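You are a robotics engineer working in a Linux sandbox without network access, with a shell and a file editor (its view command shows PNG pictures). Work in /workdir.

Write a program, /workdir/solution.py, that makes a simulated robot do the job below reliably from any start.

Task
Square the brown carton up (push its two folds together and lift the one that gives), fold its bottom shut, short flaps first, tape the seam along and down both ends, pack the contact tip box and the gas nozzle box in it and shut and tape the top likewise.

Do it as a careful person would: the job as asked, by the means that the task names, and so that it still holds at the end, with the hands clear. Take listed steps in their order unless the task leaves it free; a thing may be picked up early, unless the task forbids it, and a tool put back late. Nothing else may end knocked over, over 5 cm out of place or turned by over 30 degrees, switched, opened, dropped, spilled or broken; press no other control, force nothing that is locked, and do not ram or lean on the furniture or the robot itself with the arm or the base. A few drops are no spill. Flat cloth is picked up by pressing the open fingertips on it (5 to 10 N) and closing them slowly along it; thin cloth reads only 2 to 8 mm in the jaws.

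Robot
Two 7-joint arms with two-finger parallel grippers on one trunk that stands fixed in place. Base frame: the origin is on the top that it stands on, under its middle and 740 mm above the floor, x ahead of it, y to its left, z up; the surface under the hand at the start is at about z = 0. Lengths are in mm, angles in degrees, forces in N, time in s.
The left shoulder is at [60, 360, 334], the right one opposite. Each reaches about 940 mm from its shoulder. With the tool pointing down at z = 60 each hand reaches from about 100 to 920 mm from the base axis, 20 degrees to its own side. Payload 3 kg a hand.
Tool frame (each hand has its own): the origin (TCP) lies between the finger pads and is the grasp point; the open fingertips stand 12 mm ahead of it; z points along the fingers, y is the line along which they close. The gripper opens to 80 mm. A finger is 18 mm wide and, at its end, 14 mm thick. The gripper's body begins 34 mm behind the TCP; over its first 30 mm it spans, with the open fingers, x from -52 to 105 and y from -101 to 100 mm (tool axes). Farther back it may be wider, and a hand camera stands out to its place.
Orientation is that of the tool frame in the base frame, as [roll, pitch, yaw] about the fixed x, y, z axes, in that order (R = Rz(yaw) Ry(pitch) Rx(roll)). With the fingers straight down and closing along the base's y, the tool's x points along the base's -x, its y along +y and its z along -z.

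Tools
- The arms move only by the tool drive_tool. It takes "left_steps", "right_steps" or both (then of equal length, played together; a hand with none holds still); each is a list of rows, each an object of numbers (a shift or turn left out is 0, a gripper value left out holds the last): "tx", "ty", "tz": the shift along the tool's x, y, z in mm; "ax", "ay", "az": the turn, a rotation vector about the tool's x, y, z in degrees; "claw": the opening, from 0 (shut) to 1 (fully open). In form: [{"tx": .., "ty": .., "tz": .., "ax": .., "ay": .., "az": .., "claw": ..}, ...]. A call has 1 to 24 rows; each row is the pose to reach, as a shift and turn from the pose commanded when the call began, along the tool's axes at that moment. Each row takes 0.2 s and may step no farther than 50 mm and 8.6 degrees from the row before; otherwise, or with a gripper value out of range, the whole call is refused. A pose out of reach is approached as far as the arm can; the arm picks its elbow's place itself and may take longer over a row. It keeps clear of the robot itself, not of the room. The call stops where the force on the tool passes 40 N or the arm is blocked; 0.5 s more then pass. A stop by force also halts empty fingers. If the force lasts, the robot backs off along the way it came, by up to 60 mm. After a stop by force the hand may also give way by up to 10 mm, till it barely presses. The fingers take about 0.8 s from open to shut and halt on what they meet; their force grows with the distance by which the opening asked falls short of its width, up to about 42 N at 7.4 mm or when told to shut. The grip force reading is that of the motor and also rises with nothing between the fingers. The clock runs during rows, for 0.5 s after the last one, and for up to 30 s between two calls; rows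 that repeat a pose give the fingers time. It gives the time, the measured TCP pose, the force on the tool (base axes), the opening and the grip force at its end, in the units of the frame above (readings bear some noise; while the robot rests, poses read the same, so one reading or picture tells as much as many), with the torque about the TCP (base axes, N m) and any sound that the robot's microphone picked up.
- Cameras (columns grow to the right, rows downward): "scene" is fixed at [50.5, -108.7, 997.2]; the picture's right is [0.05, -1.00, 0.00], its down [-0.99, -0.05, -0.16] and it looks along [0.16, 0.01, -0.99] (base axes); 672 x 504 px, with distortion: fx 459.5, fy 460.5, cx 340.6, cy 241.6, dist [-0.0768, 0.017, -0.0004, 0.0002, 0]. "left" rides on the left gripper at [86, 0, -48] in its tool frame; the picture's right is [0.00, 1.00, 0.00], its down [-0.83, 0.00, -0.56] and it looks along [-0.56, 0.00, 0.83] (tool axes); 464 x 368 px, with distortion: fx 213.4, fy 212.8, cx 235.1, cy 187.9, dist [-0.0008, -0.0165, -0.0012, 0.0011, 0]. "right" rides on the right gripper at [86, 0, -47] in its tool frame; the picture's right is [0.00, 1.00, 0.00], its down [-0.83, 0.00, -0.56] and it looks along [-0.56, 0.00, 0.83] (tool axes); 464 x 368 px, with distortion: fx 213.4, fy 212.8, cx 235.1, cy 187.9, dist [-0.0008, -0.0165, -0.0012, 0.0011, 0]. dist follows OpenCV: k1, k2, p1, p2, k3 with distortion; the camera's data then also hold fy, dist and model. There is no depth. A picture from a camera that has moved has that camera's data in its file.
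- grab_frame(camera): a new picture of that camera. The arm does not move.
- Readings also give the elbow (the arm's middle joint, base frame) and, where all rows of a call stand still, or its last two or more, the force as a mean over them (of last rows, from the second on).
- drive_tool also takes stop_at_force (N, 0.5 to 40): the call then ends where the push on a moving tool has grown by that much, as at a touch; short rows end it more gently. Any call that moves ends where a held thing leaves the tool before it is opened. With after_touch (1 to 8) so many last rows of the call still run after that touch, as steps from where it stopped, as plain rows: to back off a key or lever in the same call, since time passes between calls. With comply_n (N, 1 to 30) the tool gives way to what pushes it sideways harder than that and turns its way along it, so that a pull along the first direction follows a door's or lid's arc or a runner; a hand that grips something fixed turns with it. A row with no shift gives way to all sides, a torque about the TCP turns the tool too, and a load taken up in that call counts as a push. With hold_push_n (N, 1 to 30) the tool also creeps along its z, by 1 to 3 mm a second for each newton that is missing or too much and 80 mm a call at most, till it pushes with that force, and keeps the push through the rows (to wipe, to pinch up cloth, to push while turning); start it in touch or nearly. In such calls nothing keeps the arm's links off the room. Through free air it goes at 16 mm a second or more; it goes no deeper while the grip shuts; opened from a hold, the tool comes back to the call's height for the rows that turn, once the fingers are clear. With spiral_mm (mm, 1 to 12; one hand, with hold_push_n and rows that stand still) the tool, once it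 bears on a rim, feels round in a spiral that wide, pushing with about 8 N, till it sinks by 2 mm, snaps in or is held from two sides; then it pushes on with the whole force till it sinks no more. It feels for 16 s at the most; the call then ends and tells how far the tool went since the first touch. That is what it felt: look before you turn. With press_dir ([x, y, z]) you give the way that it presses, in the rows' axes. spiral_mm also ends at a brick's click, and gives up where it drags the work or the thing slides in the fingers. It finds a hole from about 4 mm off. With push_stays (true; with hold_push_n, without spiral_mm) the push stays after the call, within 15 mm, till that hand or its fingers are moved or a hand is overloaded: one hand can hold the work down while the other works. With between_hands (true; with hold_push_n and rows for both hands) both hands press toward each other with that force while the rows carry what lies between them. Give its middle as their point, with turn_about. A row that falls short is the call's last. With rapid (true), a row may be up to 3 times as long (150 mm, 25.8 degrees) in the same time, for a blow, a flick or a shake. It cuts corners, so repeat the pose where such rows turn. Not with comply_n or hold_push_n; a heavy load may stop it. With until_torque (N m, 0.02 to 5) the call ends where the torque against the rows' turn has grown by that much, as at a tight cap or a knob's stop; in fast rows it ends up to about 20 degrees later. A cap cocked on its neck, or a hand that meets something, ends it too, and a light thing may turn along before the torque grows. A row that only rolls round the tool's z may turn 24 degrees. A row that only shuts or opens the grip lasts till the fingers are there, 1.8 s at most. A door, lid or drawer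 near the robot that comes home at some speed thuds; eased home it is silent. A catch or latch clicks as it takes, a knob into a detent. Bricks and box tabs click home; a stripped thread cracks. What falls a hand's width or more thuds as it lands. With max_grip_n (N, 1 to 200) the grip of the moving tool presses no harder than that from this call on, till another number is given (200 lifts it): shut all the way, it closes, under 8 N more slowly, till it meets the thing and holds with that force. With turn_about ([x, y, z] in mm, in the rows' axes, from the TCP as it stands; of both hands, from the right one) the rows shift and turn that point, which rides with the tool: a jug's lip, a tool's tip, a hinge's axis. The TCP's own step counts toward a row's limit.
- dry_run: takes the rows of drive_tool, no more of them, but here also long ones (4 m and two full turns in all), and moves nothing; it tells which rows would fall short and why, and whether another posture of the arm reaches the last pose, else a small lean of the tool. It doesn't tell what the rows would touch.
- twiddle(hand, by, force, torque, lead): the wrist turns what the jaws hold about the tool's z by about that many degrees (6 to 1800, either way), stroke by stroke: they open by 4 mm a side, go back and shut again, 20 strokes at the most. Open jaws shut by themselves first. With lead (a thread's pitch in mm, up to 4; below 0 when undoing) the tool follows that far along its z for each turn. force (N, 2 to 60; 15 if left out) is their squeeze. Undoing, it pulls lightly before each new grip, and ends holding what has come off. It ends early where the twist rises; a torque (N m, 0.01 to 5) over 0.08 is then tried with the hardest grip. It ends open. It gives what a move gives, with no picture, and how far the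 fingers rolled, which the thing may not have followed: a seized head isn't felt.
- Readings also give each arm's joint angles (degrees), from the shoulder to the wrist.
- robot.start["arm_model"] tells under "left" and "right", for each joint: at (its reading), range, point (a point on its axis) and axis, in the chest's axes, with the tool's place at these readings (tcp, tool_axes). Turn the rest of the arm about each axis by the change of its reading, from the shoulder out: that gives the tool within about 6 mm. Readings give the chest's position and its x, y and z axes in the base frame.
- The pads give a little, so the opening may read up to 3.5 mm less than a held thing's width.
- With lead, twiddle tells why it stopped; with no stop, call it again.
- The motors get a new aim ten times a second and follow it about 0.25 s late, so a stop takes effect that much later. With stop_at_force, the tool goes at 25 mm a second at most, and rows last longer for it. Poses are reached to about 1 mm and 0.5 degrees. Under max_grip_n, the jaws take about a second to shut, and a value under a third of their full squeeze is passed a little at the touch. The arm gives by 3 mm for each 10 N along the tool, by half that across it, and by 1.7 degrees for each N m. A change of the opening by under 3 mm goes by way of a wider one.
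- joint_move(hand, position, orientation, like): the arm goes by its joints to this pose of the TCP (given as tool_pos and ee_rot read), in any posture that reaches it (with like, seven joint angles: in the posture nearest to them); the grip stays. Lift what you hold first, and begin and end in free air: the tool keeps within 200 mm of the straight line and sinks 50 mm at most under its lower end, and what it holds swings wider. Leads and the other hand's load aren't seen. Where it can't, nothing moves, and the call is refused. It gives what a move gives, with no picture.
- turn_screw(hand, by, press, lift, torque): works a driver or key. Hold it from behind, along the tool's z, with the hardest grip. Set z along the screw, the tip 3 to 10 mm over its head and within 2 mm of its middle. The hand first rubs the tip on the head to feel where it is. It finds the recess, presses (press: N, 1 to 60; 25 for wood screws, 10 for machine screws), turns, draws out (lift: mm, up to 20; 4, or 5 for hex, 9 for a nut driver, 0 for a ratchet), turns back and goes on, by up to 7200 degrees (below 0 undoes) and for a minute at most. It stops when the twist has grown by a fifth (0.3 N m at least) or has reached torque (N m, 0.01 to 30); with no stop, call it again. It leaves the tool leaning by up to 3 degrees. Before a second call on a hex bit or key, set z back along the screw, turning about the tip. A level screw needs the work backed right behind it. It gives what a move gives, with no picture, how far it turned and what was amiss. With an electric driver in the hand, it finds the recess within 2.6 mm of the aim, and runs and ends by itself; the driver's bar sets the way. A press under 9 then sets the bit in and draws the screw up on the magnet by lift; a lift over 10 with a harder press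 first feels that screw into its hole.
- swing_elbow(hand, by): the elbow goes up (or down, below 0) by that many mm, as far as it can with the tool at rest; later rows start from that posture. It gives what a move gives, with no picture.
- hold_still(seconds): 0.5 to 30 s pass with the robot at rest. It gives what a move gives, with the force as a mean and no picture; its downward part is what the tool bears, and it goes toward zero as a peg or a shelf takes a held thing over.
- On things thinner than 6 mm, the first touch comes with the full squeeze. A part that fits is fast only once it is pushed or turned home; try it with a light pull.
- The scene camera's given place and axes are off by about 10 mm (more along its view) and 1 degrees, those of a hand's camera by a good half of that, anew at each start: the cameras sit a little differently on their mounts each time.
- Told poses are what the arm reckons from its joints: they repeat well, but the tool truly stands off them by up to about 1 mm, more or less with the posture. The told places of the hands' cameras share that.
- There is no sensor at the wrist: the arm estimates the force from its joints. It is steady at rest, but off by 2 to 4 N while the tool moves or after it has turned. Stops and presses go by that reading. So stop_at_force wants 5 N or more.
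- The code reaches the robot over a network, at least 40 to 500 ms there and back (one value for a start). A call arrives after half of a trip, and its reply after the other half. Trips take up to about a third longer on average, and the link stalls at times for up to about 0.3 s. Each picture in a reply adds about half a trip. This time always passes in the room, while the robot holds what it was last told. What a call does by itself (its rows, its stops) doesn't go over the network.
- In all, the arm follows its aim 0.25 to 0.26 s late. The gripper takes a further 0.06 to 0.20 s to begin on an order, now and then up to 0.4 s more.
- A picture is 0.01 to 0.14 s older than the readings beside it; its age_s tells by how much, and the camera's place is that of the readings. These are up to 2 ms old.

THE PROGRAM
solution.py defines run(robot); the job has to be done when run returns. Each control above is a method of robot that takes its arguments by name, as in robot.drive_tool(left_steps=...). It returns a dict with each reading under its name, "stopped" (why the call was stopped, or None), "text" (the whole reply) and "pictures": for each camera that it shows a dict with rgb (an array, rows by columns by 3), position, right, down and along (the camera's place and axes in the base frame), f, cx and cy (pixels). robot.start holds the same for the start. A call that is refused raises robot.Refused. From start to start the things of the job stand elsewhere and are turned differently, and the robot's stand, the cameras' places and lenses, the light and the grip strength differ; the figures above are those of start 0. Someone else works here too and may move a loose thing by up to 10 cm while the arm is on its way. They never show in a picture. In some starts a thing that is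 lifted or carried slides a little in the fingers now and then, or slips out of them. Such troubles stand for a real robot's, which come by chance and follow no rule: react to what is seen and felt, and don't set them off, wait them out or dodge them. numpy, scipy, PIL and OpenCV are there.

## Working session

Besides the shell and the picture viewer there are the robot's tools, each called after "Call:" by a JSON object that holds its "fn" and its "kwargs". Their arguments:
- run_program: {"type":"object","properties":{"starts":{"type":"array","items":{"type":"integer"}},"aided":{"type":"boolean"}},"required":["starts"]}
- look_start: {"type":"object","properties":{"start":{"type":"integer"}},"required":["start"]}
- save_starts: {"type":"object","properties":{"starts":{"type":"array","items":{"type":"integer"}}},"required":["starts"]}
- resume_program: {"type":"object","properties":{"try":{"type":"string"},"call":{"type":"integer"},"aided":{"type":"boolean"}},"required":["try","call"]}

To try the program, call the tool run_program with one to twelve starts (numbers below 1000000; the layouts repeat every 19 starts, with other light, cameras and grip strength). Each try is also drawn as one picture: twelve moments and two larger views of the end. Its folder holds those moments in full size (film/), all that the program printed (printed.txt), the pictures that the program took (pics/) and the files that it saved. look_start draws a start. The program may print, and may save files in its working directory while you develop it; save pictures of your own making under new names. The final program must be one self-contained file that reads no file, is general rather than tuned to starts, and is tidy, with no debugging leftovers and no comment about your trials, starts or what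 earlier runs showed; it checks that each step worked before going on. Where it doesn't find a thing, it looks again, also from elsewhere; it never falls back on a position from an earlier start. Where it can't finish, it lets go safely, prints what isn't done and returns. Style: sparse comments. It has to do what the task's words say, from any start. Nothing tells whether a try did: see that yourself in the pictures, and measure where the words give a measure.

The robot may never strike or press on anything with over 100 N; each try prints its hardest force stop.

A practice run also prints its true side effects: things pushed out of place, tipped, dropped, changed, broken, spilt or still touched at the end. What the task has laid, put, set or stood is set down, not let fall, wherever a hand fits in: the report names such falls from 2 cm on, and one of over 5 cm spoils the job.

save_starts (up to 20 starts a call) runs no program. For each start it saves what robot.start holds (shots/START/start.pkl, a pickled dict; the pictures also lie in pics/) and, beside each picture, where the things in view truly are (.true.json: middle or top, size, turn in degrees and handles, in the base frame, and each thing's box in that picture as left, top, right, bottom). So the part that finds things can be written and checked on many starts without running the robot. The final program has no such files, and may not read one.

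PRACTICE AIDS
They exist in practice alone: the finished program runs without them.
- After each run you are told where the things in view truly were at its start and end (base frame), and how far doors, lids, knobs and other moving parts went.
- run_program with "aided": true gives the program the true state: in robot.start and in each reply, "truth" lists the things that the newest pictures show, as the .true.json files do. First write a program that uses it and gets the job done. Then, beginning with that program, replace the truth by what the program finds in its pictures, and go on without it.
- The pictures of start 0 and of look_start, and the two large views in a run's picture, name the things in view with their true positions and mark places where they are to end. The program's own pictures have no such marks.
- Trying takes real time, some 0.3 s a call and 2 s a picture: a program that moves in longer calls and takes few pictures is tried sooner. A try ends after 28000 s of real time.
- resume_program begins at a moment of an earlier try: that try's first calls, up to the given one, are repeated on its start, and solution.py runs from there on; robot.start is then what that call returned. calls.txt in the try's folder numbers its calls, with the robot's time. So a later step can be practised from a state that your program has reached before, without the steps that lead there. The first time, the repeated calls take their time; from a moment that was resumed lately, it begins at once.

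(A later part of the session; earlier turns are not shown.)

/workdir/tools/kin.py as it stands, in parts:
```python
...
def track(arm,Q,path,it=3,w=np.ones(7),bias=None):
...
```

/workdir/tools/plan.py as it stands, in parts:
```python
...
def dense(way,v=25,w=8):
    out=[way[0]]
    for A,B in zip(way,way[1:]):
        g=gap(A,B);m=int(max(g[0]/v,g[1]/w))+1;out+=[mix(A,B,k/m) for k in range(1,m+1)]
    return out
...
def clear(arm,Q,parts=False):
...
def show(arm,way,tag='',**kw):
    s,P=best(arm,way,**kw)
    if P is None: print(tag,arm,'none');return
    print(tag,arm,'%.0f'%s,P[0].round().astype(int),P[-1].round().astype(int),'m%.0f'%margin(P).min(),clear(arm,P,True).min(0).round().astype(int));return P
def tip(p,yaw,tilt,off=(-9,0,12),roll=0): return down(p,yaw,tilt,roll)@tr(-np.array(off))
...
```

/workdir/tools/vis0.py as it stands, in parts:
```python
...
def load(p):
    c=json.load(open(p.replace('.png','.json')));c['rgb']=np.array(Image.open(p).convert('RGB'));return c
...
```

View /workdir/runs/013_start7/film.png

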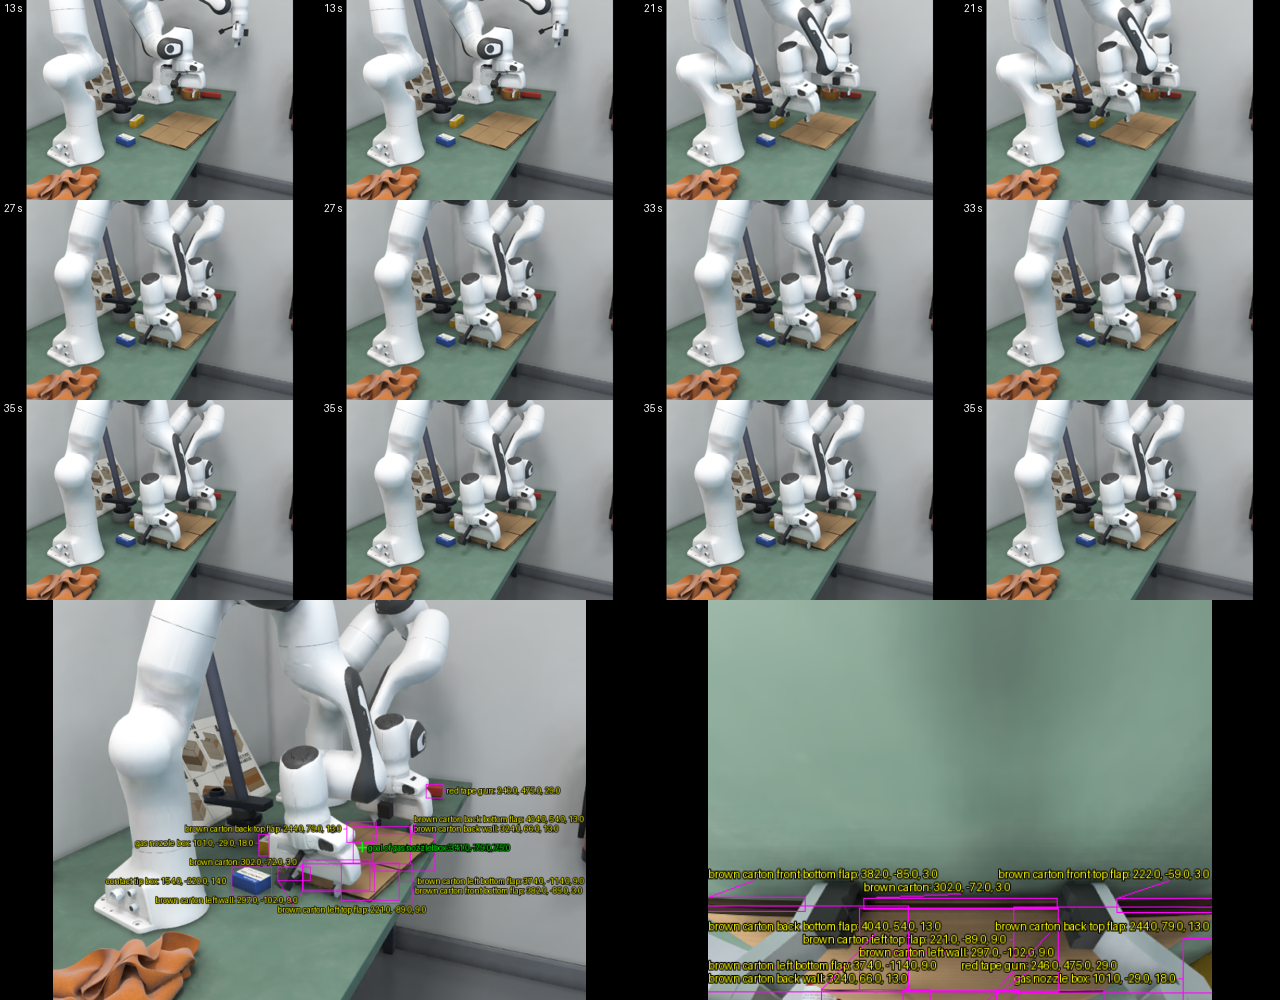

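```bash
cd /workdir; cat runs/013_start7/printed.txt; cat runs/012_start7/printed.txt; cat shots/7/*scene*.true.json 2>/dev/null || ls -R shots/7
```

```text
22.8  l p[342.7 195.9  24.3] err[-0.3  0.9  3.2] 0.5d F[-0.2 -1.4  1.3] M[0.24, 0.1, -0.11] w79.9 q[ 134  -38 -119  156  -85   40   -6] stopped in row 5 (right hand): the force on the tool passed its limit at 40 N (the readings are from after the stop); the commanded pose is now the measured one stops so far:1, the hardest at 40 N
22.8  r p[ 282.1 -185.5   14.3] err[-0.7 -0.1  3. ] 0.6d F[ 1.6 -5.6  0.8] M[0.5, 0.27, 0.09] w79.9 q[  30   20   16  154  133    2 -170] stopped in row 5 (right hand): the force on the tool passed its limit at 40 N (the readings are from after the stop); the commanded pose is now the measured one stops so far:1, the hardest at 40 N
24.5  r p[ 284.1 -175.5   13.8] err[-0.5 -1.9  2.5] 0.4d F[-0.7 -8.4  5.6] M[0.42, -0.27, -0.04] w79.9 q[  32   21   15  152  134    0 -169]  stops so far:1, the hardest at 40 N
26.6  l p[340.  180.2  20.9] err[-0.7  0.  -0.2] 0.2d F[ 0.9 -0.4  1.8] M[0.22, 0.18, 0.01] w79.9 q[ 137  -39 -119  154  -86   42   -4]  stops so far:1, the hardest at 40 N
   T: c back bot=0; c back top=0; c back wall=178; c front bot=0; c front top=0; c inside@[342.0, -71.0, 74.0] yaw81.0; c left bot=0; c left top=0; c left wall=2; c right bot=-0; c right top=-0; c right wall=2; c@[303.0, -65.0, 2.0] yaw81.0 tilt0; red tape gun@[246.0, 475.0, 29.0] yaw180.0 tilt0
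28.1  l p[340.7 178.9  21.1] err[ 0.5  1.7 -0.5] 0.3d F[0.9 2.7 2.4] M[0.11, 0.06, -0.16] w79.9 q[ 138  -39 -119  154  -85   42   -4]  stops so far:1, the hardest at 40 N
   T: c back bot=0; c back top=0; c back wall=178; c front bot=0; c front top=0; c inside@[342.0, -72.0, 74.0] yaw81.0; c left bot=0; c left top=0; c left wall=2; c right bot=-0; c right top=-0; c right wall=2; c@[303.0, -66.0, 2.0] yaw81.0 tilt0; red tape gun@[246.0, 475.0, 29.0] yaw180.0 tilt0
29.6  l p[340.5 176.5  21.1] err[ 0.8  2.2 -1. ] 0.4d F[0.7 6.  1.9] M[0.01, 0.08, -0.23] w79.9 q[ 138  -40 -119  154  -85   42   -3]  stops so far:1, the hardest at 40 N
   T: c back bot=0; c back top=0; c back wall=178; c front bot=0; c front top=0; c inside@[342.0, -74.0, 74.0] yaw81.0; c left bot=0; c left top=0; c left wall=2; c right bot=-0; c right top=-0; c right wall=2; c@[303.0, -68.0, 2.0] yaw81.0 tilt0; red tape gun@[246.0, 475.0, 29.0] yaw180.0 tilt0
31.1  l p[340.2 175.   22.1] err[ 0.9  3.7 -1. ] 0.5d F[ 1.3 10.   1.9] M[0.19, 0.01, -0.35] w79.9 q[ 138  -40 -119  154  -85   43   -3]  stops so far:1, the hardest at 40 N
   T: c back bot=0; c back top=0; c back wall=178; c front bot=0; c front top=0; c inside@[341.0, -76.0, 74.0] yaw81.0; c left bot=0; c left top=0; c left wall=2; c right bot=-0; c right top=-0; c right wall=2; c@[302.0, -69.0, 2.0] yaw81.0 tilt0; red tape gun@[246.0, 475.0, 29.0] yaw180.0 tilt0
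32.6  l p[340.4 173.5  23.1] err[ 1.6  5.2 -1. ] 0.6d F[ 1.5 12.8  1.7] M[0.21, 0.01, -0.28] w79.9 q[ 138  -40 -118  154  -84   43   -3]  stops so far:1, the hardest at 40 N
   T: c back bot=0; c back top=0; c back wall=178; c front bot=0; c front top=0; c inside@[341.0, -78.0, 74.0] yaw81.0; c left bot=0; c left top=0; c left wall=2; c right bot=-0; c right top=-0; c right wall=2; c@[302.0, -71.0, 2.0] yaw81.0 tilt0; red tape gun@[246.0, 475.0, 29.0] yaw180.0 tilt0
33.9  l p[339.9 172.4  25. ] err[ 1.4  6.  -1.1] 0.7d F[ 2.  15.3  1.9] M[0.06, -0.02, -0.31] w79.9 q[ 138  -39 -118  154  -84   43   -3]  stops so far:1, the hardest at 40 N
   T: c back bot=0; c back top=0; c back wall=178; c front bot=0; c front top=0; c inside@[341.0, -79.0, 75.0] yaw81.0; c left bot=0; c left top=0; c left wall=2; c right bot=-0; c right top=-0; c right wall=2; c@[302.0, -72.0, 3.0] yaw81.0 tilt1; red tape gun@[246.0, 475.0, 29.0] yaw180.0 tilt0
   T: c back bot=0; c back top=0; c back wall=178; c front bot=0; c front top=0; c inside@[341.0, -79.0, 75.0] yaw81.0; c left bot=0; c left top=0; c left wall=2; c right bot=-0; c right top=-0; c right wall=2; c@[302.0, -72.0, 3.0] yaw81.0 tilt1; red tape gun@[246.0, 475.0, 29.0] yaw180.0 tilt0
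prep right -4 -> 9 [ -49.   17.   90.  152.  153.  -22. -196.]
17.5 joint r p[ 282.9 -185.5  130.1] err[ 0.1 -0.1 -0.2] 0.2d F[ 0.8 -4.3 -1.6] M[0.51, 0.18, 0.0] w79.9 q[ -50   20   94  154  144  -24 -186] 
prep left 5 -> 10 [ 97. -44. -82. 164. -67.  49. -24.]
20.7 joint l p[343.5 196.5 132.2] err[ 0.2 -0.2  0.2] 0.4d F[ 1.8 -1.1  0.6] M[0.11, 0.2, -0.19] w79.9 q[ 96 -41 -81 164 -65  46 -25] 
23.2  l p[343.3 196.2  14.7] err[ 0.  -0.5 -0.3] 0.2d F[-0.2 -2.4  2.2] M[0.22, 0.1, -0.14] w79.9 q[ 118  -60 -114  156  -99   53   -9] 
23.2  r p[ 282.6 -184.9   13.8] err[-0.2  0.5  0.5] 0.3d F[ 0.9 -1.6  3. ] M[0.21, 0.44, 0.0] w79.9 q[  32   20   14  153  134    2 -171] 
24.7  r p[ 284.3 -174.4   13.8] err[-0.3 -0.8  0.5] 0.2d F[-1.1 -7.3  2.4] M[0.56, -0.11, -0.04] w79.9 q[  32   21   15  152  134    0 -170] 
26.3  l p[341.4 184.6  15.2] err[-0.  -0.3  0.2] 0.2d F[ 0.5 -1.2  1.5] M[0.21, 0.13, -0.16] w79.9 q[ 119  -61 -114  156  -99   54   -8] 
27.3  l p[340.9 181.7  14.7] err[-0.1 -0.2 -0.3] 0.2d F[ 0.4 -0.4  1.7] M[0.11, 0.21, -0.23] w79.9 q[ 120  -62 -114  155  -99   55   -7] 
28.2  l p[340.9 180.7  15.2] err[0.3 0.7 0.2] 0.2d F[1.  1.7 2.5] M[0.12, 0.13, -0.23] w79.9 q[ 120  -62 -114  155  -99   55   -7] 
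   T: c back bot=0; c back top=0; c back wall=178; c front bot=0; c front top=0; c inside@[341.0, -72.0, 74.0] yaw81.0; c left bot=0; c left top=0; c left wall=2; c right bot=-0; c@[302.0, -65.0, 2.0] yaw81.0 tilt0; red tape gun@[246.0, 475.0, 29.0] yaw180.0 tilt0
29.9  l p[340.3 179.1  23. ] err[-0.1  0.9 -0.5] 0.3d F[1.  3.9 1.1] M[0.16, 0.09, -0.41] w79.9 q[ 120  -61 -112  156  -97   55   -7] 
   T: c back bot=0; c back top=0; c back wall=178; c front bot=0; c front top=0; c inside@[340.0, -75.0, 76.0] yaw81.0; c left bot=0; c left top=0; c left wall=2; c@[302.0, -67.0, 4.0] yaw81.0 tilt1; red tape gun@[246.0, 475.0, 29.0] yaw180.0 tilt0
32.1  l p[340.5 176.9  39.4] err[ 0.6  1.5 -0.8] 0.4d F[0.3 6.  0.3] M[0.32, 0.1, -0.36] w79.9 q[ 118  -60 -108  157  -94   56   -9] 
   T: c back bot=0; c back top=0; c back wall=178; c front bot=0; c front top=0; c inside@[340.0, -79.0, 80.0] yaw81.0; c left bot=0; c left top=0; c left wall=2; c@[301.0, -68.0, 9.0] yaw81.0 tilt4; red tape gun@[246.0, 475.0, 29.0] yaw180.0 tilt0
34.6  l p[339.4 172.3  63. ] err[ 0.7  4.3 -0.2] 0.7d F[ 2.5 14.7  2.3] M[0.24, 0.14, -0.04] w79.9 q[ 116  -59 -103  158  -89   57  -10] 
   T: c back bot=0; c back top=0; c back wall=178; c front bot=0; c front top=0; c inside@[338.0, -87.0, 87.0] yaw81.0; c left bot=0; c left top=0; c left wall=2; c@[301.0, -70.0, 16.0] yaw81.0 tilt8; red tape gun@[246.0, 475.0, 29.0] yaw180.0 tilt0
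37.9  l p[337.4 156.3  99.1] err[  3.9  21.4 -12.1] 1.7d F[0.8 0.4 3. ] M[-0.08, 0.16, -0.14] w79.9 q[115 -58 -95 158 -81  61 -11] stopped in row 11 (left hand): the force on the tool passed its limit at 43 N (the readings are from after the stop); the commanded pose is now the measured one stops so far:1, the hardest at 43 N
37.9  r p[ 282.1 -184.6   13.7] err[ -2.5 -11.    0.4] 1.4d F[ 0.8 -2.3  0.8] M[0.22, 0.42, 0.14] w79.9 q[  32   21   14  153  134    0 -170] stopped in row 11 (left hand): the force on the tool passed its limit at 43 N (the readings are from after the stop); the commanded pose is now the measured one stops so far:1, the hardest at 43 N
   T: c back bot=0; c back top=0; c back wall=178; c front bot=-0; c front top=-0; c inside@[339.0, -81.0, 74.0] yaw81.0; c left bot=0; c left top=0; c left wall=2; c right bot=0; c@[300.0, -75.0, 2.0] yaw81.0 tilt0; red tape gun@[246.0, 475.0, 29.0] yaw180.0 tilt0
shots/7:
pics
start.pkl

shots/7/pics:
000_left.json
000_left.png
000_left.true.json
000_right.json
000_right.png
000_right.true.json
000_scene.json
000_scene.png
000_scene.true.json
```

```bash
cd /workdir; python3 -c "
import json
for t in json.load(open('shots/7/pics/000_scene.true.json')): print(t)
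" 2>&1 | cut -c1-420; cat runs/012_start7/calls.txt | cut -c1-200 | head -14
```

```text
time_s
things
1 1.4 s drive_tool
2 4.4 s drive_tool
3 6.0 s drive_tool
4 7.3 s drive_tool
5 11.1 s drive_tool
6 12.6 s drive_tool
7 12.8 s grab_frame
8 17.5 s joint_move
9 20.7 s joint_move
10 23.2 s drive_tool
11 24.7 s drive_tool
12 26.3 s drive_tool
13 27.3 s drive_tool
14 28.2 s drive_tool
```

```bash
cd /workdir; python3 -c "
import json
for t in json.load(open('shots/7/pics/000_scene.true.json'))['things']: print(t)
" 2>&1 | cut -c1-520
```

```text
{'name': 'contact tip box', 'centre': [154.0, -220.0, 14.0], 'size': [70.0, 45.0, 28.0], 'yaw': 167.0, 'tilt': 0, 'foot_top_z': [0.0, 28.0], 'box': [225, 336, 275, 372]}
{'name': 'brown carton inside', 'top': [196.0, 168.0, 74.0], 'size': [188.0, 128.0], 'yaw': 21.0}
{'name': 'gas nozzle box', 'centre': [101.0, -29.0, 18.0], 'size': [90.0, 35.0, 35.0], 'yaw': -88.0, 'tilt': 0, 'foot_top_z': [0.0, 35.0], 'box': [259, 288, 297, 323]}
{'name': 'red tape gun', 'centre': [246.0, 475.0, 29.0], 'size': [307.0, 125.0, 58.0], 'yaw': 180.0, 'tilt': 0, 'foot_top_z': [0.0, 58.0], 'handles': [[339.0, 492.0, 29.0]], 'box': [378, 215, 492, 252]}
{'name': 'brown carton back top flap', 'centre': [283.0, 331.0, 11.0], 'handles': [[273.0, 357.0, 11.0]], 'moves': 'turns', 'axis': [-0.93, -0.36, 0.0], 'pivot': [295.0, 298.0, 11.0], 'now': 0.0, 'shut_open': [90.0, 0.0], 'box': [383, 257, 469, 268]}
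{'name': 'brown carton back wall', 'centre': [312.0, 255.0, 11.0], 'moves': 'turns', 'axis': [0.36, -0.93, 0.0], 'pivot': [405.0, 292.0, 9.0], 'now': 178.0, 'shut_open': [90.0, 0.0], 'box': [381, 267, 478, 284]}
{'name': 'brown carton front top flap', 'centre': [152.0, 280.0, 2.0], 'handles': [[142.0, 306.0, 2.0]], 'moves': 'turns', 'axis': [0.93, 0.36, 0.0], 'pivot': [165.0, 247.0, 2.0], 'now': 0.0, 'shut_open': [90.0, 0.0]}
{'name': 'brown carton right bottom flap', 'centre': [368.0, 194.0, 4.0], 'handles': [[357.0, 161.0, 3.0]], 'moves': 'turns', 'axis': [-0.93, -0.36, -0.03], 'pivot': [355.0, 227.0, 4.0], 'now': -0.0, 'shut_open': [90.0, 0.0], 'box': [413, 296, 481, 300]}
{'name': 'brown carton left top flap', 'centre': [126.0, 266.0, 8.0], 'handles': [[116.0, 291.0, 8.0]], 'moves': 'turns', 'axis': [-0.93, -0.36, -0.03], 'pivot': [138.0, 233.0, 8.0], 'now': 0.0, 'shut_open': [90.0, 0.0], 'box': [322, 257, 380, 269]}
{'name': 'brown carton back bottom flap', 'centre': [342.0, 180.0, 11.0], 'handles': [[382.0, 166.0, 11.0]], 'moves': 'turns', 'axis': [0.93, 0.36, 0.0], 'pivot': [329.0, 213.0, 11.0], 'now': 0.0, 'shut_open': [90.0, 0.0], 'box': [384, 281, 481, 297]}
{'name': 'brown carton left wall', 'centre': [154.0, 194.0, 8.0], 'moves': 'turns', 'axis': [0.36, -0.93, 0.0], 'pivot': [219.0, 219.0, 9.0], 'now': 2.0, 'shut_open': [90.0, 0.0], 'box': [316, 268, 382, 284]}
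```

```bash
cd /workdir; cat > solution.py <<'E'
import sys; sys.path.insert(0,'/workdir/tools')
from plan import *
def run(robot):
    b=Bot(robot)
    C=tr(302,-64,0)@rz(81)
    L=lambda x,z,t=0:C@tip([x,0,z],180,-t)
    R=lambda x,z,t=3:C@tip([x,0,z],0,-t)
    b.go(left=[L(255,7,-8)],right=[R(-112,2)],v=25)
    b.go(right=R(-100,2),v=3)
    b.go(left=L(235,7,-8),v=3);b.pic('left')
    for d,z in((4,7),(7,7),(10,7),(11,10),(11,14),(11,20),(11,30),(13,45)):
        b.go(left=L(235-d,z,-8),right=R(-100+d,2),v=3);b.pic('left')
    b.pic('scene')
E
```

```text
(no output)
```

Call:
{"fn": "resume_program", "kwargs": {"try": "012_start7", "call": 9, "aided": true}}

```text
start 7: the program ran to its end; ended at 40 s after 21 calls; force stops 2, the hardest at 40 N; side effects: none; picture: runs/014_start7/film.png
truly, at the start (base frame, mm): contact tip box middle [154.0, -220.0, 14.0], turned 167.0 degrees; brown carton inside top [196.0, 168.0, 74.0], turned 21.0 degrees; gas nozzle box middle [101.0, -29.0, 18.0], turned -88.0 degrees; red tape gun middle [246.0, 475.0, 29.0], turned 180.0 degrees; brown carton back top flap middle [283.0, 331.0, 11.0], turned to 0.0 degrees (shut 90.0, open 0.0); brown carton back wall middle [312.0, 255.0, 11.0], turned to 178.0 degrees (shut 90.0, open 0.0); brown carton front top flap middle [152.0, 280.0, 2.0], turned to 0.0 degrees (shut 90.0, open 0.0); brown carton right bottom flap middle [368.0, 194.0, 4.0], turned to -0.0 degrees (shut 90.0, open 0.0); brown carton left top flap middle [126.0, 266.0, 8.0], turned to 0.0 degrees (shut 90.0, open 0.0); brown carton back bottom flap middle [342.0, 180.0, 11.0], turned to 0.0 degrees (shut 90.0, open 0.0); brown carton left wall middle [154.0, 194.0, 8.0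], turned to 2.0 degrees (shut 90.0, open 0.0)
truly, at the end (base frame, mm): brown carton middle [303.0, -67.0, 2.0], turned 80.0 degrees; contact tip box middle [154.0, -220.0, 14.0], turned 167.0 degrees; brown carton inside top [342.0, -73.0, 74.0], turned 80.0 degrees; gas nozzle box middle [101.0, -29.0, 18.0], turned -88.0 degrees; brown carton left wall middle [298.0, -96.0, 8.0], turned to 2.0 degrees (shut 90.0, open 0.0); brown carton right wall middle [332.0, 101.0, 4.0], turned to 2.0 degrees (shut 90.0, open 0.0); brown carton back wall middle [327.0, 71.0, 11.0], turned to 178.0 degrees (shut 90.0, open 0.0); brown carton left top flap middle [222.0, -83.0, 8.0], turned to 0.0 degrees (shut 90.0, open 0.0); brown carton left bottom flap middle [375.0, -109.0, 8.0], turned to 0.0 degrees (shut 90.0, open 0.0); brown carton right top flap middle [255.0, 114.0, 4.0], turned to 0.1 degrees (shut 90.0, open 0.0); brown carton right bottom flap middle [408.0, 88.0, 4.0], turned to -0.0 degrees (shut 90.0, open 0.0); brown carton back top flap middle [246.0, 85.0, 11.0], turned to 0.0 degrees (shut 90.0, open 0.0); brown carton front top flap middle [223.0, -53.0, 2.0], turned to 0.2 degrees (shut 90.0, open 0.0); brown carton front bottom flap middle [384.0, -80.0, 2.0], turned to 0.1 degrees (shut 90.0, open 0.0); brown carton back bottom flap middle [407.0, 58.0, 10.0], turned to 0.2 degrees (shut 90.0, open 0.0); red tape gun middle [246.0, 475.0, 29.0], turned 180.0 degrees
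truly, parts that move: brown carton back top flap turns from 90 (shut) to 0 (open) degrees: 0 at the start, 0 to 0 on the way, 0 at the end; brown carton back wall turns from 90 (shut) to 0 (open) degrees: 178 at the start, 169 to 178 on the way, 178 at the end; brown carton front top flap turns from 90 (shut) to 0 (open) degrees: 0 at the start, 0 to 0.2 on the way, 0.2 at the end; brown carton right bottom flap turns from 90 (shut) to 0 (open) degrees: -0 at the start, -0 to -0 on the way, -0 at the end; brown carton left top flap turns from 90 (shut) to 0 (open) degrees: 0 at the start, 0 to 0 on the way, 0 at the end; brown carton back bottom flap turns from 90 (shut) to 0 (open) degrees: 0 at the start, 0 to 0.2 on the way, 0.2 at the end; brown carton left wall turns from 90 (shut) to 0 (open) degrees: 2 at the start, 2 to 11 on the way, 2 at the end; brown carton front bottom flap turns from 90 (shut) to 0 (open) degrees: 0.1 at the start, 0.1 to 0.1 on the way, 0.1 at the end
0.28, 0.02, -0.55] w79.9 q[ 137  -38 -116  154  -82   44   -5]  stops so far:1, the hardest at 40 N
35.6  r p[ 284.  -175.2   12.8] err[ -2.6 -13.8  -0.7] 1.2d F[ -5.9 -36.8   2.1] M[-0.05, -0.04, 0.33] w79.9 q[  28   24   25  152  115  -10 -145]  stops so far:1, the hardest at 40 N
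   T: c back bot=0; c back top=0; c back wall=174; c front bot=0; c front top=0; c inside@[342.0, -74.0, 74.0] yaw81.0; c left bot=0; c left top=0; c left wall=6; c right bot=-0; c right top=0; c right wall=6; c@[303.0, -68.0, 3.0] yaw81.0 tilt0; red tape gun@[246.0, 475.0, 29.0] yaw180.0 tilt0
37.5  l p[341.  173.5  42.2] err[ 2.8  9.1 -0.9] 1.0d F[ 5.1 28.9  5.8] M[0.36, 0.0, -0.46] w79.9 q[ 134  -37 -113  155  -79   44   -7]  stops so far:1, the hardest at 40 N
37.5  r p[ 284.1 -175.1   12.8] err[ -2.5 -13.7  -0.7] 1.2d F[ -5.9 -35.9   1.7] M[-0.12, -0.01, 0.27] w79.9 q[  28   24   25  152  115  -10 -145]  stops so far:1, the hardest at 40 N
   T: c back bot=0; c back top=0; c back wall=169; c front bot=0; c front top=0; c inside@[342.0, -74.0, 74.0] yaw81.0; c left bot=0; c left top=0; c left wall=11; c right bot=-0; c right top=0; c right wall=11; c@[303.0, -68.0, 3.0] yaw81.0 tilt0; red tape gun@[246.0, 475.0, 29.0] yaw180.0 tilt0
39.7  l p[340.3 171.5  52.6] err[ 2.4  9.1 -5.5] 1.1d F[ 0.3 -0.1  0.9] M[0.06, 0.04, -0.1] w79.9 q[ 132  -35 -110  156  -76   43   -8] stopped in row 6 (right hand): the force on the tool passed its limit at 40 N (the readings are from after the stop); the commanded pose is now the measured one stops so far:2, the hardest at 40 N
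39.7  r p[ 284.1 -173.7   12.8] err[ -2.8 -14.3  -0.7] 1.5d F[ 0.  -2.9  1.3] M[0.29, -0.03, 0.14] w79.9 q[  28   25   25  152  114  -10 -144] stopped in row 6 (right hand): the force on the tool passed its limit at 40 N (the readings are from after the stop); the commanded pose is now the measured one stops so far:2, the hardest at 40 N
   T: c back bot=0; c back top=0; c back wall=178; c front bot=0; c front top=0; c inside@[342.0, -73.0, 74.0] yaw80.0; c left bot=0; c left top=0; c left wall=2; c right bot=-0; c right top=0; c right wall=2; c@[303.0, -67.0, 2.0] yaw80.0 tilt0; red tape gun@[246.0, 475.0, 29.0] yaw180.0 tilt0
   T: c back bot=0; c back top=0; c back wall=178; c front bot=0; c front top=0; c inside@[342.0, -73.0, 74.0] yaw80.0; c left bot=0; c left top=0; c left wall=2; c right bot=-0; c right top=0; c right wall=2; c@[303.0, -67.0, 2.0] yaw80.0 tilt0; red tape gun@[246.0, 475.0, 29.0] yaw180.0 tilt0
```

```bash
cd /workdir; cat > tools/lp.sh <<'E'
#!/bin/bash
# compact print of the last run's log
d=${1:-$(ls -d /workdir/runs/* | tail -1)}
sed -e 's/stops so far.*//' -e 's/(the readings are from after the stop); the commanded pose is now the measured one//' -e 's/; red tape gun@\[246.0, 475.0, 29.0\] yaw180.0 tilt0//' -e 's/c [a-z]* [bt]o[tp]=-\?0; //g' -e 's/c inside@[^;]*; //' $d/printed.txt
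E
chmod +x tools/lp.sh; tools/lp.sh | sed 's/ w79.9 q.*\]//'
```

```text
22.7  l p[342.5 195.2  23.6] err[-0.5  0.2  3.5] 0.6d F[-0.2 -1.3  1.1] M[0.23, 0.04, -0.09] stopped in row 5 (right hand): the force on the tool passed its limit at 40 N  
22.7  r p[ 281.9 -184.5   14. ] err[-1.1 -0.4  0.5] 1.0d F[ 2.5 -5.4  0.5] M[0.5, 0.42, 0.09] stopped in row 5 (right hand): the force on the tool passed its limit at 40 N  
24.5  r p[ 284.8 -172.6   13.3] err[-0.1 -0.3 -0.2] 0.4d F[-0.4 -4.4 -0.6] M[0.44, -0.07, 0.15]  
26.8  l p[340.3 177.1  19.5] err[ 0.4  1.8 -0.6] 0.6d F[1.5 6.1 2.3] M[0.21, 0.22, -0.12]  
   T: c back wall=178; c left wall=2; c right wall=2; c@[303.0, -68.0, 3.0] yaw81.0 tilt1
28.3  l p[340.3 176.5  19.7] err[ 1.   5.2 -0.4] 0.9d F[ 2.5 18.3  6.3] M[0.19, 0.13, -0.4]  
28.3  r p[ 284.2 -175.1   13.1] err[-1.3 -6.8 -0.4] 0.4d F[ -3.4 -19.6   2.3] M[0.22, 0.09, 0.23]  
   T: c back wall=178; c left wall=2; c right wall=2; c@[303.0, -68.0, 3.0] yaw81.0 tilt1
29.7  l p[340.9 175.9  19.7] err[ 2.1  7.6 -0.4] 0.9d F[ 2.9 24.5  7.6] M[0.14, 0.07, -0.48]  
29.7  r p[ 283.9 -175.2   13. ] err[-2.  -9.8 -0.5] 0.7d F[ -5.5 -28.4   3.5] M[0.2, 0.13, 0.29]  
   T: c back wall=178; c left wall=2; c right wall=2; c@[303.0, -68.0, 3.0] yaw81.0 tilt1
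31.0  l p[341.  175.6  19.8] err[ 2.7 10.2 -0.3] 1.2d F[ 5.  34.1  8.7] M[0.32, 0.03, -0.64]  
31.0  r p[ 284.  -175.2   13. ] err[ -2.4 -12.8  -0.5] 1.0d F[ -6.2 -35.5   3.6] M[0.09, -0.03, 0.31]  
   T: c back wall=178; c left wall=2; c right wall=2; c@[303.0, -68.0, 3.0] yaw81.0 tilt1
32.5  l p[341.3 175.5  21. ] err[ 3.1 11.1 -2.1] 1.4d F[ 4.8 35.1  2.3] M[0.43, -0.07, -0.57]  
32.5  r p[ 284.  -175.2   12.8] err[ -2.6 -13.8  -0.7] 1.2d F[ -5.8 -36.8   1.5] M[-0.01, 0.01, 0.3]  
   T: c back wall=178; c left wall=2; c right wall=2; c@[303.0, -68.0, 3.0] yaw81.0 tilt0
34.1  l p[341.  175.4  25.1] err[ 2.8 11.  -2. ] 1.3d F[ 5.5 31.5  2.8] M[0.31, -0.06, -0.58]  
34.1  r p[ 284.  -175.2   12.8] err[ -2.6 -13.8  -0.7] 1.2d F[ -6.  -36.9   2.1] M[-0.02, 0.0, 0.29]  
   T: c back wall=176; c left wall=4; c right wall=4; c@[303.0, -68.0, 3.0] yaw81.0 tilt0
35.6  l p[340.6 175.   31.1] err[ 2.4 10.6 -2. ] 1.2d F[ 6.2 32.1  3.6] M[0.28, 0.02, -0.55]  
35.6  r p[ 284.  -175.2   12.8] err[ -2.6 -13.8  -0.7] 1.2d F[ -5.9 -36.8   2.1] M[-0.05, -0.04, 0.33]  
   T: c back wall=174; c left wall=6; c right wall=6; c@[303.0, -68.0, 3.0] yaw81.0 tilt0
37.5  l p[341.  173.5  42.2] err[ 2.8  9.1 -0.9] 1.0d F[ 5.1 28.9  5.8] M[0.36, 0.0, -0.46]  
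37.5  r p[ 284.1 -175.1   12.8] err[ -2.5 -13.7  -0.7] 1.2d F[ -5.9 -35.9   1.7] M[-0.12, -0.01, 0.27]  
   T: c back wall=169; c left wall=11; c right wall=11; c@[303.0, -68.0, 3.0] yaw81.0 tilt0
39.7  l p[340.3 171.5  52.6] err[ 2.4  9.1 -5.5] 1.1d F[ 0.3 -0.1  0.9] M[0.06, 0.04, -0.1] stopped in row 6 (right hand): the force on the tool passed its limit at 40 N  
39.7  r p[ 284.1 -173.7   12.8] err[ -2.8 -14.3  -0.7] 1.5d F[ 0.  -2.9  1.3] M[0.29, -0.03, 0.14] stopped in row 6 (right hand): the force on the tool passed its limit at 40 N  
   T: c back wall=178; c left wall=2; c right wall=2; c@[303.0, -67.0, 2.0] yaw80.0 tilt0
   T: c back wall=178; c left wall=2; c right wall=2; c@[303.0, -67.0, 2.0] yaw80.0 tilt0
```

```bash
cd /workdir
cat > /tmp/t.py <<'E'
import sys; sys.path.insert(0,'/workdir/tools')
from plan import *
C=tr(302,-64,0)@rz(81)
R=lambda x,z,t=3:C@tip([x,0,z],0,-t)
L=lambda x,z,t=0:C@tip([x,0,z],180,-t)
way=[R(-112,100),R(-100,3),R(-102,8,20),R(-104,22,38)]
P=track('right',np.array([-50,20,94,154,144,-24,-186.]),dense(way))[0]
print(P.round().astype(int),clear('right',P,True).round().min(0))
show('right',way[1:])
way=[L(100+140*np.cos(t),7+140*np.sin(t),-8) for t in np.radians(np.arange(0,140,10))]
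P=track('left',np.array([137,-38,-116,154,-82,44,-5.]),dense(way))[0]
print(P[::3].round().astype(int),clear('left',P,True).round().min(0))
E
python3 /tmp/t.py
```

```text
[[ -26   19   73  150  141  -27 -179]
 [ -14   20   63  151  135  -23 -172]
 [  -3   22   52  152  128  -20 -163]
 [  10   23   41  152  120  -15 -153]
 [  31   23   22  153  113   -8 -143]
 [  53   19   -1  156  118    5 -147]
 [  55   18   -6  157  126   12 -157]
 [  54   16  -10  159  129   18 -164]
 [  52   14  -12  162  130   25 -169]
 [  50   13  -14  164  129   32 -172]
 [  47   13  -16  166  127   40 -175]] [ 86. 196. 354. 187. 228. 104.]
 right 10 [  31   26   15  144  152  -10 -190] [ -11   17   37  164  129   28 -187] m10 [ 86 227 382 187 252 104]
[[ 137  -40 -119  154  -86   42   -4]
 [ 122  -32  -97  158  -67   43  -13]
 [ 121  -34  -83  155  -56   51  -14]
 [ 137  -31  -87  147  -48   53  -11]
 [ 162  -31 -104  138  -47   52   -7]] [171. 286. 229. 171. 132. 130.]
```

```bash
cd /workdir; cat > solution.py <<'E'
import sys; sys.path.insert(0,'/workdir/tools')
from plan import *
def run(robot):
    b=Bot(robot)
    C=tr(302,-64,0)@rz(81)
    L=lambda x,z,t=0:C@tip([x,0,z],180,-t)
    R=lambda x,z,t=3:C@tip([x,0,z],0,-t)
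    b.go(left=[L(255,20,-8)],right=[R(-112,15)],v=30)
    b.go(left=[L(255,7,-8)],right=[R(-112,2.5)],v=4)
    b.go(right=R(-100,2),v=3)
    b.go(left=L(238,7,-8),v=5)
    for th,e,zr,t in((2,23,2,3),(6,22,2,3),(12,18,2,3),(20,13,2,3),(30,10,4,8),(45,8,6,15),(60,7,12,25),(75,6,18,33),(90,6,22,38)):
        a=np.radians(th);s=np.sin(a)
        xr=-100-4*s+zr/np.tan(a)*(th>25)
        b.go(left=L(98.5+140*np.cos(a)+4*s-e/2,2+140*s-6*s,-8),right=R(xr+e/2,zr,t),v=4,w=2);b.pic('left')
    b.pic('scene')
    for d in (10,25,45,70,100,130):
        b.go(left=L(100+d,136-d*d/280,-8),v=6);b.pic('left')
    b.pic('scene')
E
```

```text
(no output)
```

Call:
{"fn": "resume_program", "kwargs": {"try": "012_start7", "call": 9, "aided": true}}

```text
start 7: the program ran to its end; ended at 62 s after 36 calls; force stops 0; side effects: none; picture: runs/015_start7/film.png
truly, at the start (base frame, mm): contact tip box middle [154.0, -220.0, 14.0], turned 167.0 degrees; brown carton inside top [196.0, 168.0, 74.0], turned 21.0 degrees; gas nozzle box middle [101.0, -29.0, 18.0], turned -88.0 degrees; red tape gun middle [246.0, 475.0, 29.0], turned 180.0 degrees; brown carton back top flap middle [283.0, 331.0, 11.0], turned to 0.0 degrees (shut 90.0, open 0.0); brown carton back wall middle [312.0, 255.0, 11.0], turned to 178.0 degrees (shut 90.0, open 0.0); brown carton front top flap middle [152.0, 280.0, 2.0], turned to 0.0 degrees (shut 90.0, open 0.0); brown carton right bottom flap middle [368.0, 194.0, 4.0], turned to -0.0 degrees (shut 90.0, open 0.0); brown carton left top flap middle [126.0, 266.0, 8.0], turned to 0.0 degrees (shut 90.0, open 0.0); brown carton back bottom flap middle [342.0, 180.0, 11.0], turned to 0.0 degrees (shut 90.0, open 0.0); brown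 carton left wall middle [154.0, 194.0, 8.0], turned to 2.0 degrees (shut 90.0, open 0.0)
truly, at the end (base frame, mm): brown carton middle [307.0, -65.0, 2.0], turned 83.0 degrees; contact tip box middle [154.0, -220.0, 14.0], turned 167.0 degrees; brown carton inside top [346.0, -70.0, 74.0], turned 83.0 degrees; gas nozzle box middle [101.0, -29.0, 18.0], turned -88.0 degrees; brown carton left wall middle [301.0, -113.0, 51.0], turned to 40.8 degrees (shut 90.0, open 0.0); brown carton right wall middle [326.0, 88.0, 48.0], turned to 40.8 degrees (shut 90.0, open 0.0); brown carton left top flap middle [224.0, -103.0, 51.0], turned to 0.0 degrees (shut 90.0, open 0.0); brown carton left bottom flap middle [378.0, -123.0, 51.0], turned to 0.0 degrees (shut 90.0, open 0.0); brown carton right bottom flap middle [403.0, 78.0, 48.0], turned to -0.0 degrees (shut 90.0, open 0.0); brown carton right top flap middle [249.0, 97.0, 48.0], turned to -0.0 degrees (shut 90.0, open 0.0); brown carton back wall middle [320.0, 40.0, 97.0], turned to 139.2 degrees (shut 90.0, open 0.0); brown carton front top flap middle [226.0, -55.0, 2.0], turned to 0.1 degrees (shut 90.0, open 0.0); brown carton front bottom flap middle [388.0, -75.0, 2.0], turned to 0.2 degrees (shut 90.0, open 0.0); brown carton back bottom flap middle [401.0, 30.0, 97.0], turned to 0.1 degrees (shut 90.0, open 0.0); brown carton back top flap middle [240.0, 50.0, 97.0], turned to 0.0 degrees (shut 90.0, open 0.0); red tape gun middle [246.0, 475.0, 29.0], turned 180.0 degrees
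truly, parts that move: brown carton back top flap turns from 90 (shut) to 0 (open) degrees: 0 at the start, 0 to 0 on the way, 0 at the end; brown carton back wall turns from 90 (shut) to 0 (open) degrees: 178 at the start, 82.9 to 178 on the way, 139.2 at the end; brown carton front top flap turns from 90 (shut) to 0 (open) degrees: 0 at the start, 0 to 0.1 on the way, 0.1 at the end; brown carton right bottom flap turns from 90 (shut) to 0 (open) degrees: -0 at the start, -0 to -0 on the way, -0 at the end; brown carton left top flap turns from 90 (shut) to 0 (open) degrees: 0 at the start, 0 to 0 on the way, 0 at the end; brown carton back bottom flap turns from 90 (shut) to 0 (open) degrees: 0 at the start, 0 to 0.1 on the way, 0.1 at the end; brown carton left wall turns from 90 (shut) to 0 (open) degrees: 2 at the start, 2 to 97.1 on the way, 40.8 at the end; brown carton front bottom flap turns from 90 (shut) to 0 (open) degrees: 0.1 at the start, 0.1 to 0.2 on the way, 0.2 at the end
t wall=92; c right bot=-0; c right top=-0; c right wall=92; c@[304.0, -64.0, 10.0] yaw81.0 tilt5
51.9  l p[324.3  65.7 152.8] err[ 1.6 -0.9  5.9] 1.2d F[-1.3  3.3 20.2] M[-0.13, -0.74, -0.02] w79.9 q[131 -34 -86 150 -54  53 -10] 
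   T: c back bot=0; c back top=0; c back wall=95; c front bot=0; c front top=0; c inside@[345.0, -65.0, 82.0] yaw81.0; c left bot=0; c left top=0; c left wall=85; c right bot=-0; c right top=-0; c right wall=85; c@[304.0, -64.0, 10.0] yaw81.0 tilt5
53.8  l p[327.7  86.1 147.5] err[ 1.9 -0.3  5.6] 1.1d F[ 0.3  4.6 18.4] M[-0.03, -0.85, -0.14] w79.9 q[127 -34 -85 152 -55  52 -11] 
   T: c back bot=0; c back top=0; c back wall=104; c front bot=0; c front top=0; c inside@[345.0, -65.0, 82.0] yaw81.0; c left bot=0; c left top=0; c left wall=76; c right bot=-0; c right top=-0; c right wall=76; c@[304.0, -65.0, 10.0] yaw81.0 tilt5; red tape gun@[246.0, 475.0, 29.0] yaw180.0 tilt0
55.9  l p[331.  111.5 134.9] err[1.3 0.4 3.3] 0.8d F[ 2.4  4.3 11.7] M[0.11, -0.62, -0.15] w79.9 q[123 -34 -86 155 -58  51 -12] 
   T: c back bot=0; c back top=0; c back wall=116; c front bot=0; c front top=0; c inside@[344.0, -67.0, 82.0] yaw81.0; c left bot=0; c left top=0; c left wall=64; c right bot=-0; c right top=-0; c right wall=64; c@[304.0, -67.0, 11.0] yaw81.0 tilt5; red tape gun@[246.0, 475.0, 29.0] yaw180.0 tilt0
58.2  l p[334.6 140.8 113.8] err[0.2 0.1 0.4] 0.4d F[-0.2 -0.4  0.2] M[-0.01, 0.13, -0.36] w79.9 q[121 -34 -90 157 -62  48 -14] 
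   T: c back bot=0; c back top=0; c back wall=132; c front bot=0; c front top=0; c inside@[344.0, -66.0, 82.0] yaw81.0; c left bot=0; c left top=0; c left wall=48; c right bot=-0; c right top=-0; c right wall=48; c@[304.0, -66.0, 10.0] yaw81.0 tilt5; red tape gun@[246.0, 475.0, 29.0] yaw180.0 tilt0
60.7  l p[339.  170.5  88.8] err[-0.1  0.2  0. ] 0.4d F[-1.  -0.9  1.5] M[0.13, -0.13, -0.41] w79.9 q[120 -33 -97 159 -68  44 -14] 
   T: c back bot=0; c back top=0; c back wall=139; c front bot=0; c front top=0; c inside@[346.0, -70.0, 74.0] yaw83.0; c left bot=0; c left top=0; c left wall=41; c right bot=-0; c right top=-0; c right wall=41; c@[307.0, -65.0, 2.0] yaw83.0 tilt0; red tape gun@[246.0, 475.0, 29.0] yaw180.0 tilt0
   T: c back bot=0; c back top=0; c back wall=139; c front bot=0; c front top=0; c inside@[346.0, -70.0, 74.0] yaw83.0; c left bot=0; c left top=0; c left wall=41; c right bot=-0; c right top=-0; c right wall=41; c@[307.0, -65.0, 2.0] yaw83.0 tilt0; red tape gun@[246.0, 475.0, 29.0] yaw180.0 tilt0
```

```bash
cd /workdir; tools/lp.sh | sed 's/ w79.9 q.*\]//'
```

```text
22.4  l p[342.4 195.   33.2] err[-0.6 -0.   0.1] 0.5d F[ 0.3 -1.3  2.4] M[-0.01, 0.1, -0.13] 
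22.4  r p[ 282.8 -184.9   25.6] err[-0.2 -0.8 -0.9] 0.3d F[ 0.3 -5.7 -1.2] M[0.58, 0.16, 0.12] 
23.9  l p[342.5 195.4  20.3] err[-0.5  0.4  0.2] 0.6d F[ 0.3 -1.6  3. ] M[0.05, -0.06, -0.16] 
23.9  r p[ 282.9 -184.4   13.9] err[-0.1 -0.3 -0.1] 0.3d F[ 0.6 -3.1 -1.3] M[0.38, 0.05, 0.16] 
25.7  r p[ 284.4 -172.    13.1] err[-0.5  0.3 -0.4] 0.3d F[ 2.4 -4.1 -1.2] M[0.5, 0.26, 0.09] 
27.3  l p[339.6 179.3  20.1] err[-0.8  1.1 -0. ] 0.5d F[0.9 3.1 2.2] M[0.12, 0.17, -0.2] 
28.6  l p[340.8 177.9  19.8] err[ 2.1 10.5 -0. ] 1.2d F[ 3.8 33.7  9. ] M[0.25, 0.07, -0.57] 
28.6  r p[ 283.4 -173.    13.3] err[ -3.2 -12.   -0.2] 1.6d F[ -3.8 -34.3   3.4] M[0.22, 0.09, 0.09] 
   T: c back wall=178; c left wall=2; c right wall=2; c@[302.0, -66.0, 2.0] yaw81.0 tilt0
30.3  l p[340.2 177.5  27.6] err[ 1.5 10.  -1.5] 1.1d F[ 3.7 27.5  2.2] M[0.35, 0.08, -0.57] 
30.3  r p[ 283.4 -173.2   13.3] err[ -3.1 -11.4  -0.2] 1.5d F[ -5.1 -32.5   3. ] M[0.26, 0.11, 0.12] 
   T: c back wall=175; c left wall=5; c right wall=5; c@[302.0, -66.0, 2.0] yaw81.0 tilt0
32.2  l p[340.2 175.5  42.4] err[ 1.5  7.9 -0.6] 0.9d F[ 1.9 21.9  3.5] M[0.2, -0.06, -0.53] 
32.2  r p[ 283.5 -173.3   13.3] err[-2.6 -9.1 -0.2] 1.3d F[ -3.3 -28.2   1.9] M[0.25, 0.21, 0.05] 
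   T: c back wall=169; c left wall=11; c right wall=11; c@[303.0, -66.0, 2.0] yaw81.0 tilt0
34.3  l p[339.  170.6  60.1] err[ 0.7  5.3 -0.9] 0.7d F[ 1.6 16.8  4.9] M[0.1, 0.09, -0.41] 
34.3  r p[ 284.3 -173.8   13.1] err[-1.4 -6.6 -0.4] 1.0d F[ -2.1 -19.4   1.3] M[0.33, 0.13, -0.05] 
   T: c back wall=161; c left wall=19; c right wall=19; c@[303.0, -67.0, 2.0] yaw81.0 tilt0
36.6  l p[338.6 162.5  82.9] err[1.6 5.3 0.8] 0.7d F[ 2.5 19.4  8.8] M[0.13, 0.08, -0.35] 
36.6  r p[ 284.9 -172.6   13.7] err[-1.4 -9.2 -0.9] 1.4d F[ -2.4 -26.3  -3. ] M[0.23, 0.04, -0.01] 
   T: c back wall=151; c left wall=29; c right wall=29; c@[303.0, -65.0, 2.0] yaw81.0 tilt0
39.5  l p[335.3 141.  112.7] err[1.5 3.9 2.8] 0.5d F[ 0.6 17.1 14.4] M[0.18, -0.05, -0.27] 
39.5  r p[ 283.7 -174.    14.3] err[-1.9 -6.7 -1. ] 1.0d F[ -0.8 -19.9  -1.7] M[0.27, 0.1, -0.04] 
   T: c back wall=135; c left wall=45; c right wall=45; c@[303.0, -65.0, 4.0] yaw81.0 tilt1
42.4  l p[331.  112.1 135.9] err[1.5 2.6 4.7] 0.4d F[-0.4 13.7 21. ] M[0.0, -0.18, -0.26] 
42.4  r p[ 283.4 -175.3   18.4] err[-2.  -6.3 -0.7] 1.1d F[ -3.3 -17.2  -2.8] M[0.28, 0.02, -0.11] 
   T: c back wall=118; c left wall=62; c right wall=62; c@[303.0, -65.0, 6.0] yaw81.0 tilt3
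45.2  l p[325.7  76.8 150.5] err[ 1.4 -0.3  5.9] 0.8d F[-0.6  6.6 21.1] M[-0.15, -0.42, 0.02] 
45.2  r p[ 284.  -175.5   22.7] err[-0.8 -2.7 -0.5] 0.4d F[-0.6 -9.7 -4.8] M[0.47, 0.19, -0.1] 
   T: c back wall=99; c left wall=81; c right wall=81; c@[304.0, -64.0, 10.0] yaw81.0 tilt5
48.3  l p[320.   40.  154.9] err[ 1.3 -1.4  5.8] 1.3d F[-0.1  2.8 18.8] M[-0.34, -0.78, -0.25] 
48.3  r p[ 283.4 -179.    25.7] err[-0.5 -0.9 -0.2] 0.4d F[-3.6 -6.6 -3.3] M[0.71, -0.07, -0.14] 
   T: c back wall=83; c left wall=97; c right wall=97; c@[304.0, -64.0, 12.0] yaw81.0 tilt6
   T: c back wall=83; c left wall=97; c right wall=97; c@[304.0, -64.0, 12.0] yaw81.0 tilt6
50.2  l p[321.7  49.8 154.8] err[ 1.4 -2.   6. ] 1.2d F[-0.1  1.3 18.2] M[-0.28, -0.65, -0.11] 
   T: c back wall=88; c left wall=92; c right wall=92; c@[304.0, -64.0, 10.0] yaw81.0 tilt5
51.9  l p[324.3  65.7 152.8] err[ 1.6 -0.9  5.9] 1.2d F[-1.3  3.3 20.2] M[-0.13, -0.74, -0.02] 
   T: c back wall=95; c left wall=85; c right wall=85; c@[304.0, -64.0, 10.0] yaw81.0 tilt5
53.8  l p[327.7  86.1 147.5] err[ 1.9 -0.3  5.6] 1.1d F[ 0.3  4.6 18.4] M[-0.03, -0.85, -0.14] 
   T: c back wall=104; c left wall=76; c right wall=76; c@[304.0, -65.0, 10.0] yaw81.0 tilt5
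55.9  l p[331.  111.5 134.9] err[1.3 0.4 3.3] 0.8d F[ 2.4  4.3 11.7] M[0.11, -0.62, -0.15] 
   T: c back wall=116; c left wall=64; c right wall=64; c@[304.0, -67.0, 11.0] yaw81.0 tilt5
58.2  l p[334.6 140.8 113.8] err[0.2 0.1 0.4] 0.4d F[-0.2 -0.4  0.2] M[-0.01, 0.13, -0.36] 
   T: c back wall=132; c left wall=48; c right wall=48; c@[304.0, -66.0, 10.0] yaw81.0 tilt5
60.7  l p[339.  170.5  88.8] err[-0.1  0.2  0. ] 0.4d F[-1.  -0.9  1.5] M[0.13, -0.13, -0.41] 
   T: c back wall=139; c left wall=41; c right wall=41; c@[307.0, -65.0, 2.0] yaw83.0 tilt0
   T: c back wall=139; c left wall=41; c right wall=41; c@[307.0, -65.0, 2.0] yaw83.0 tilt0
```

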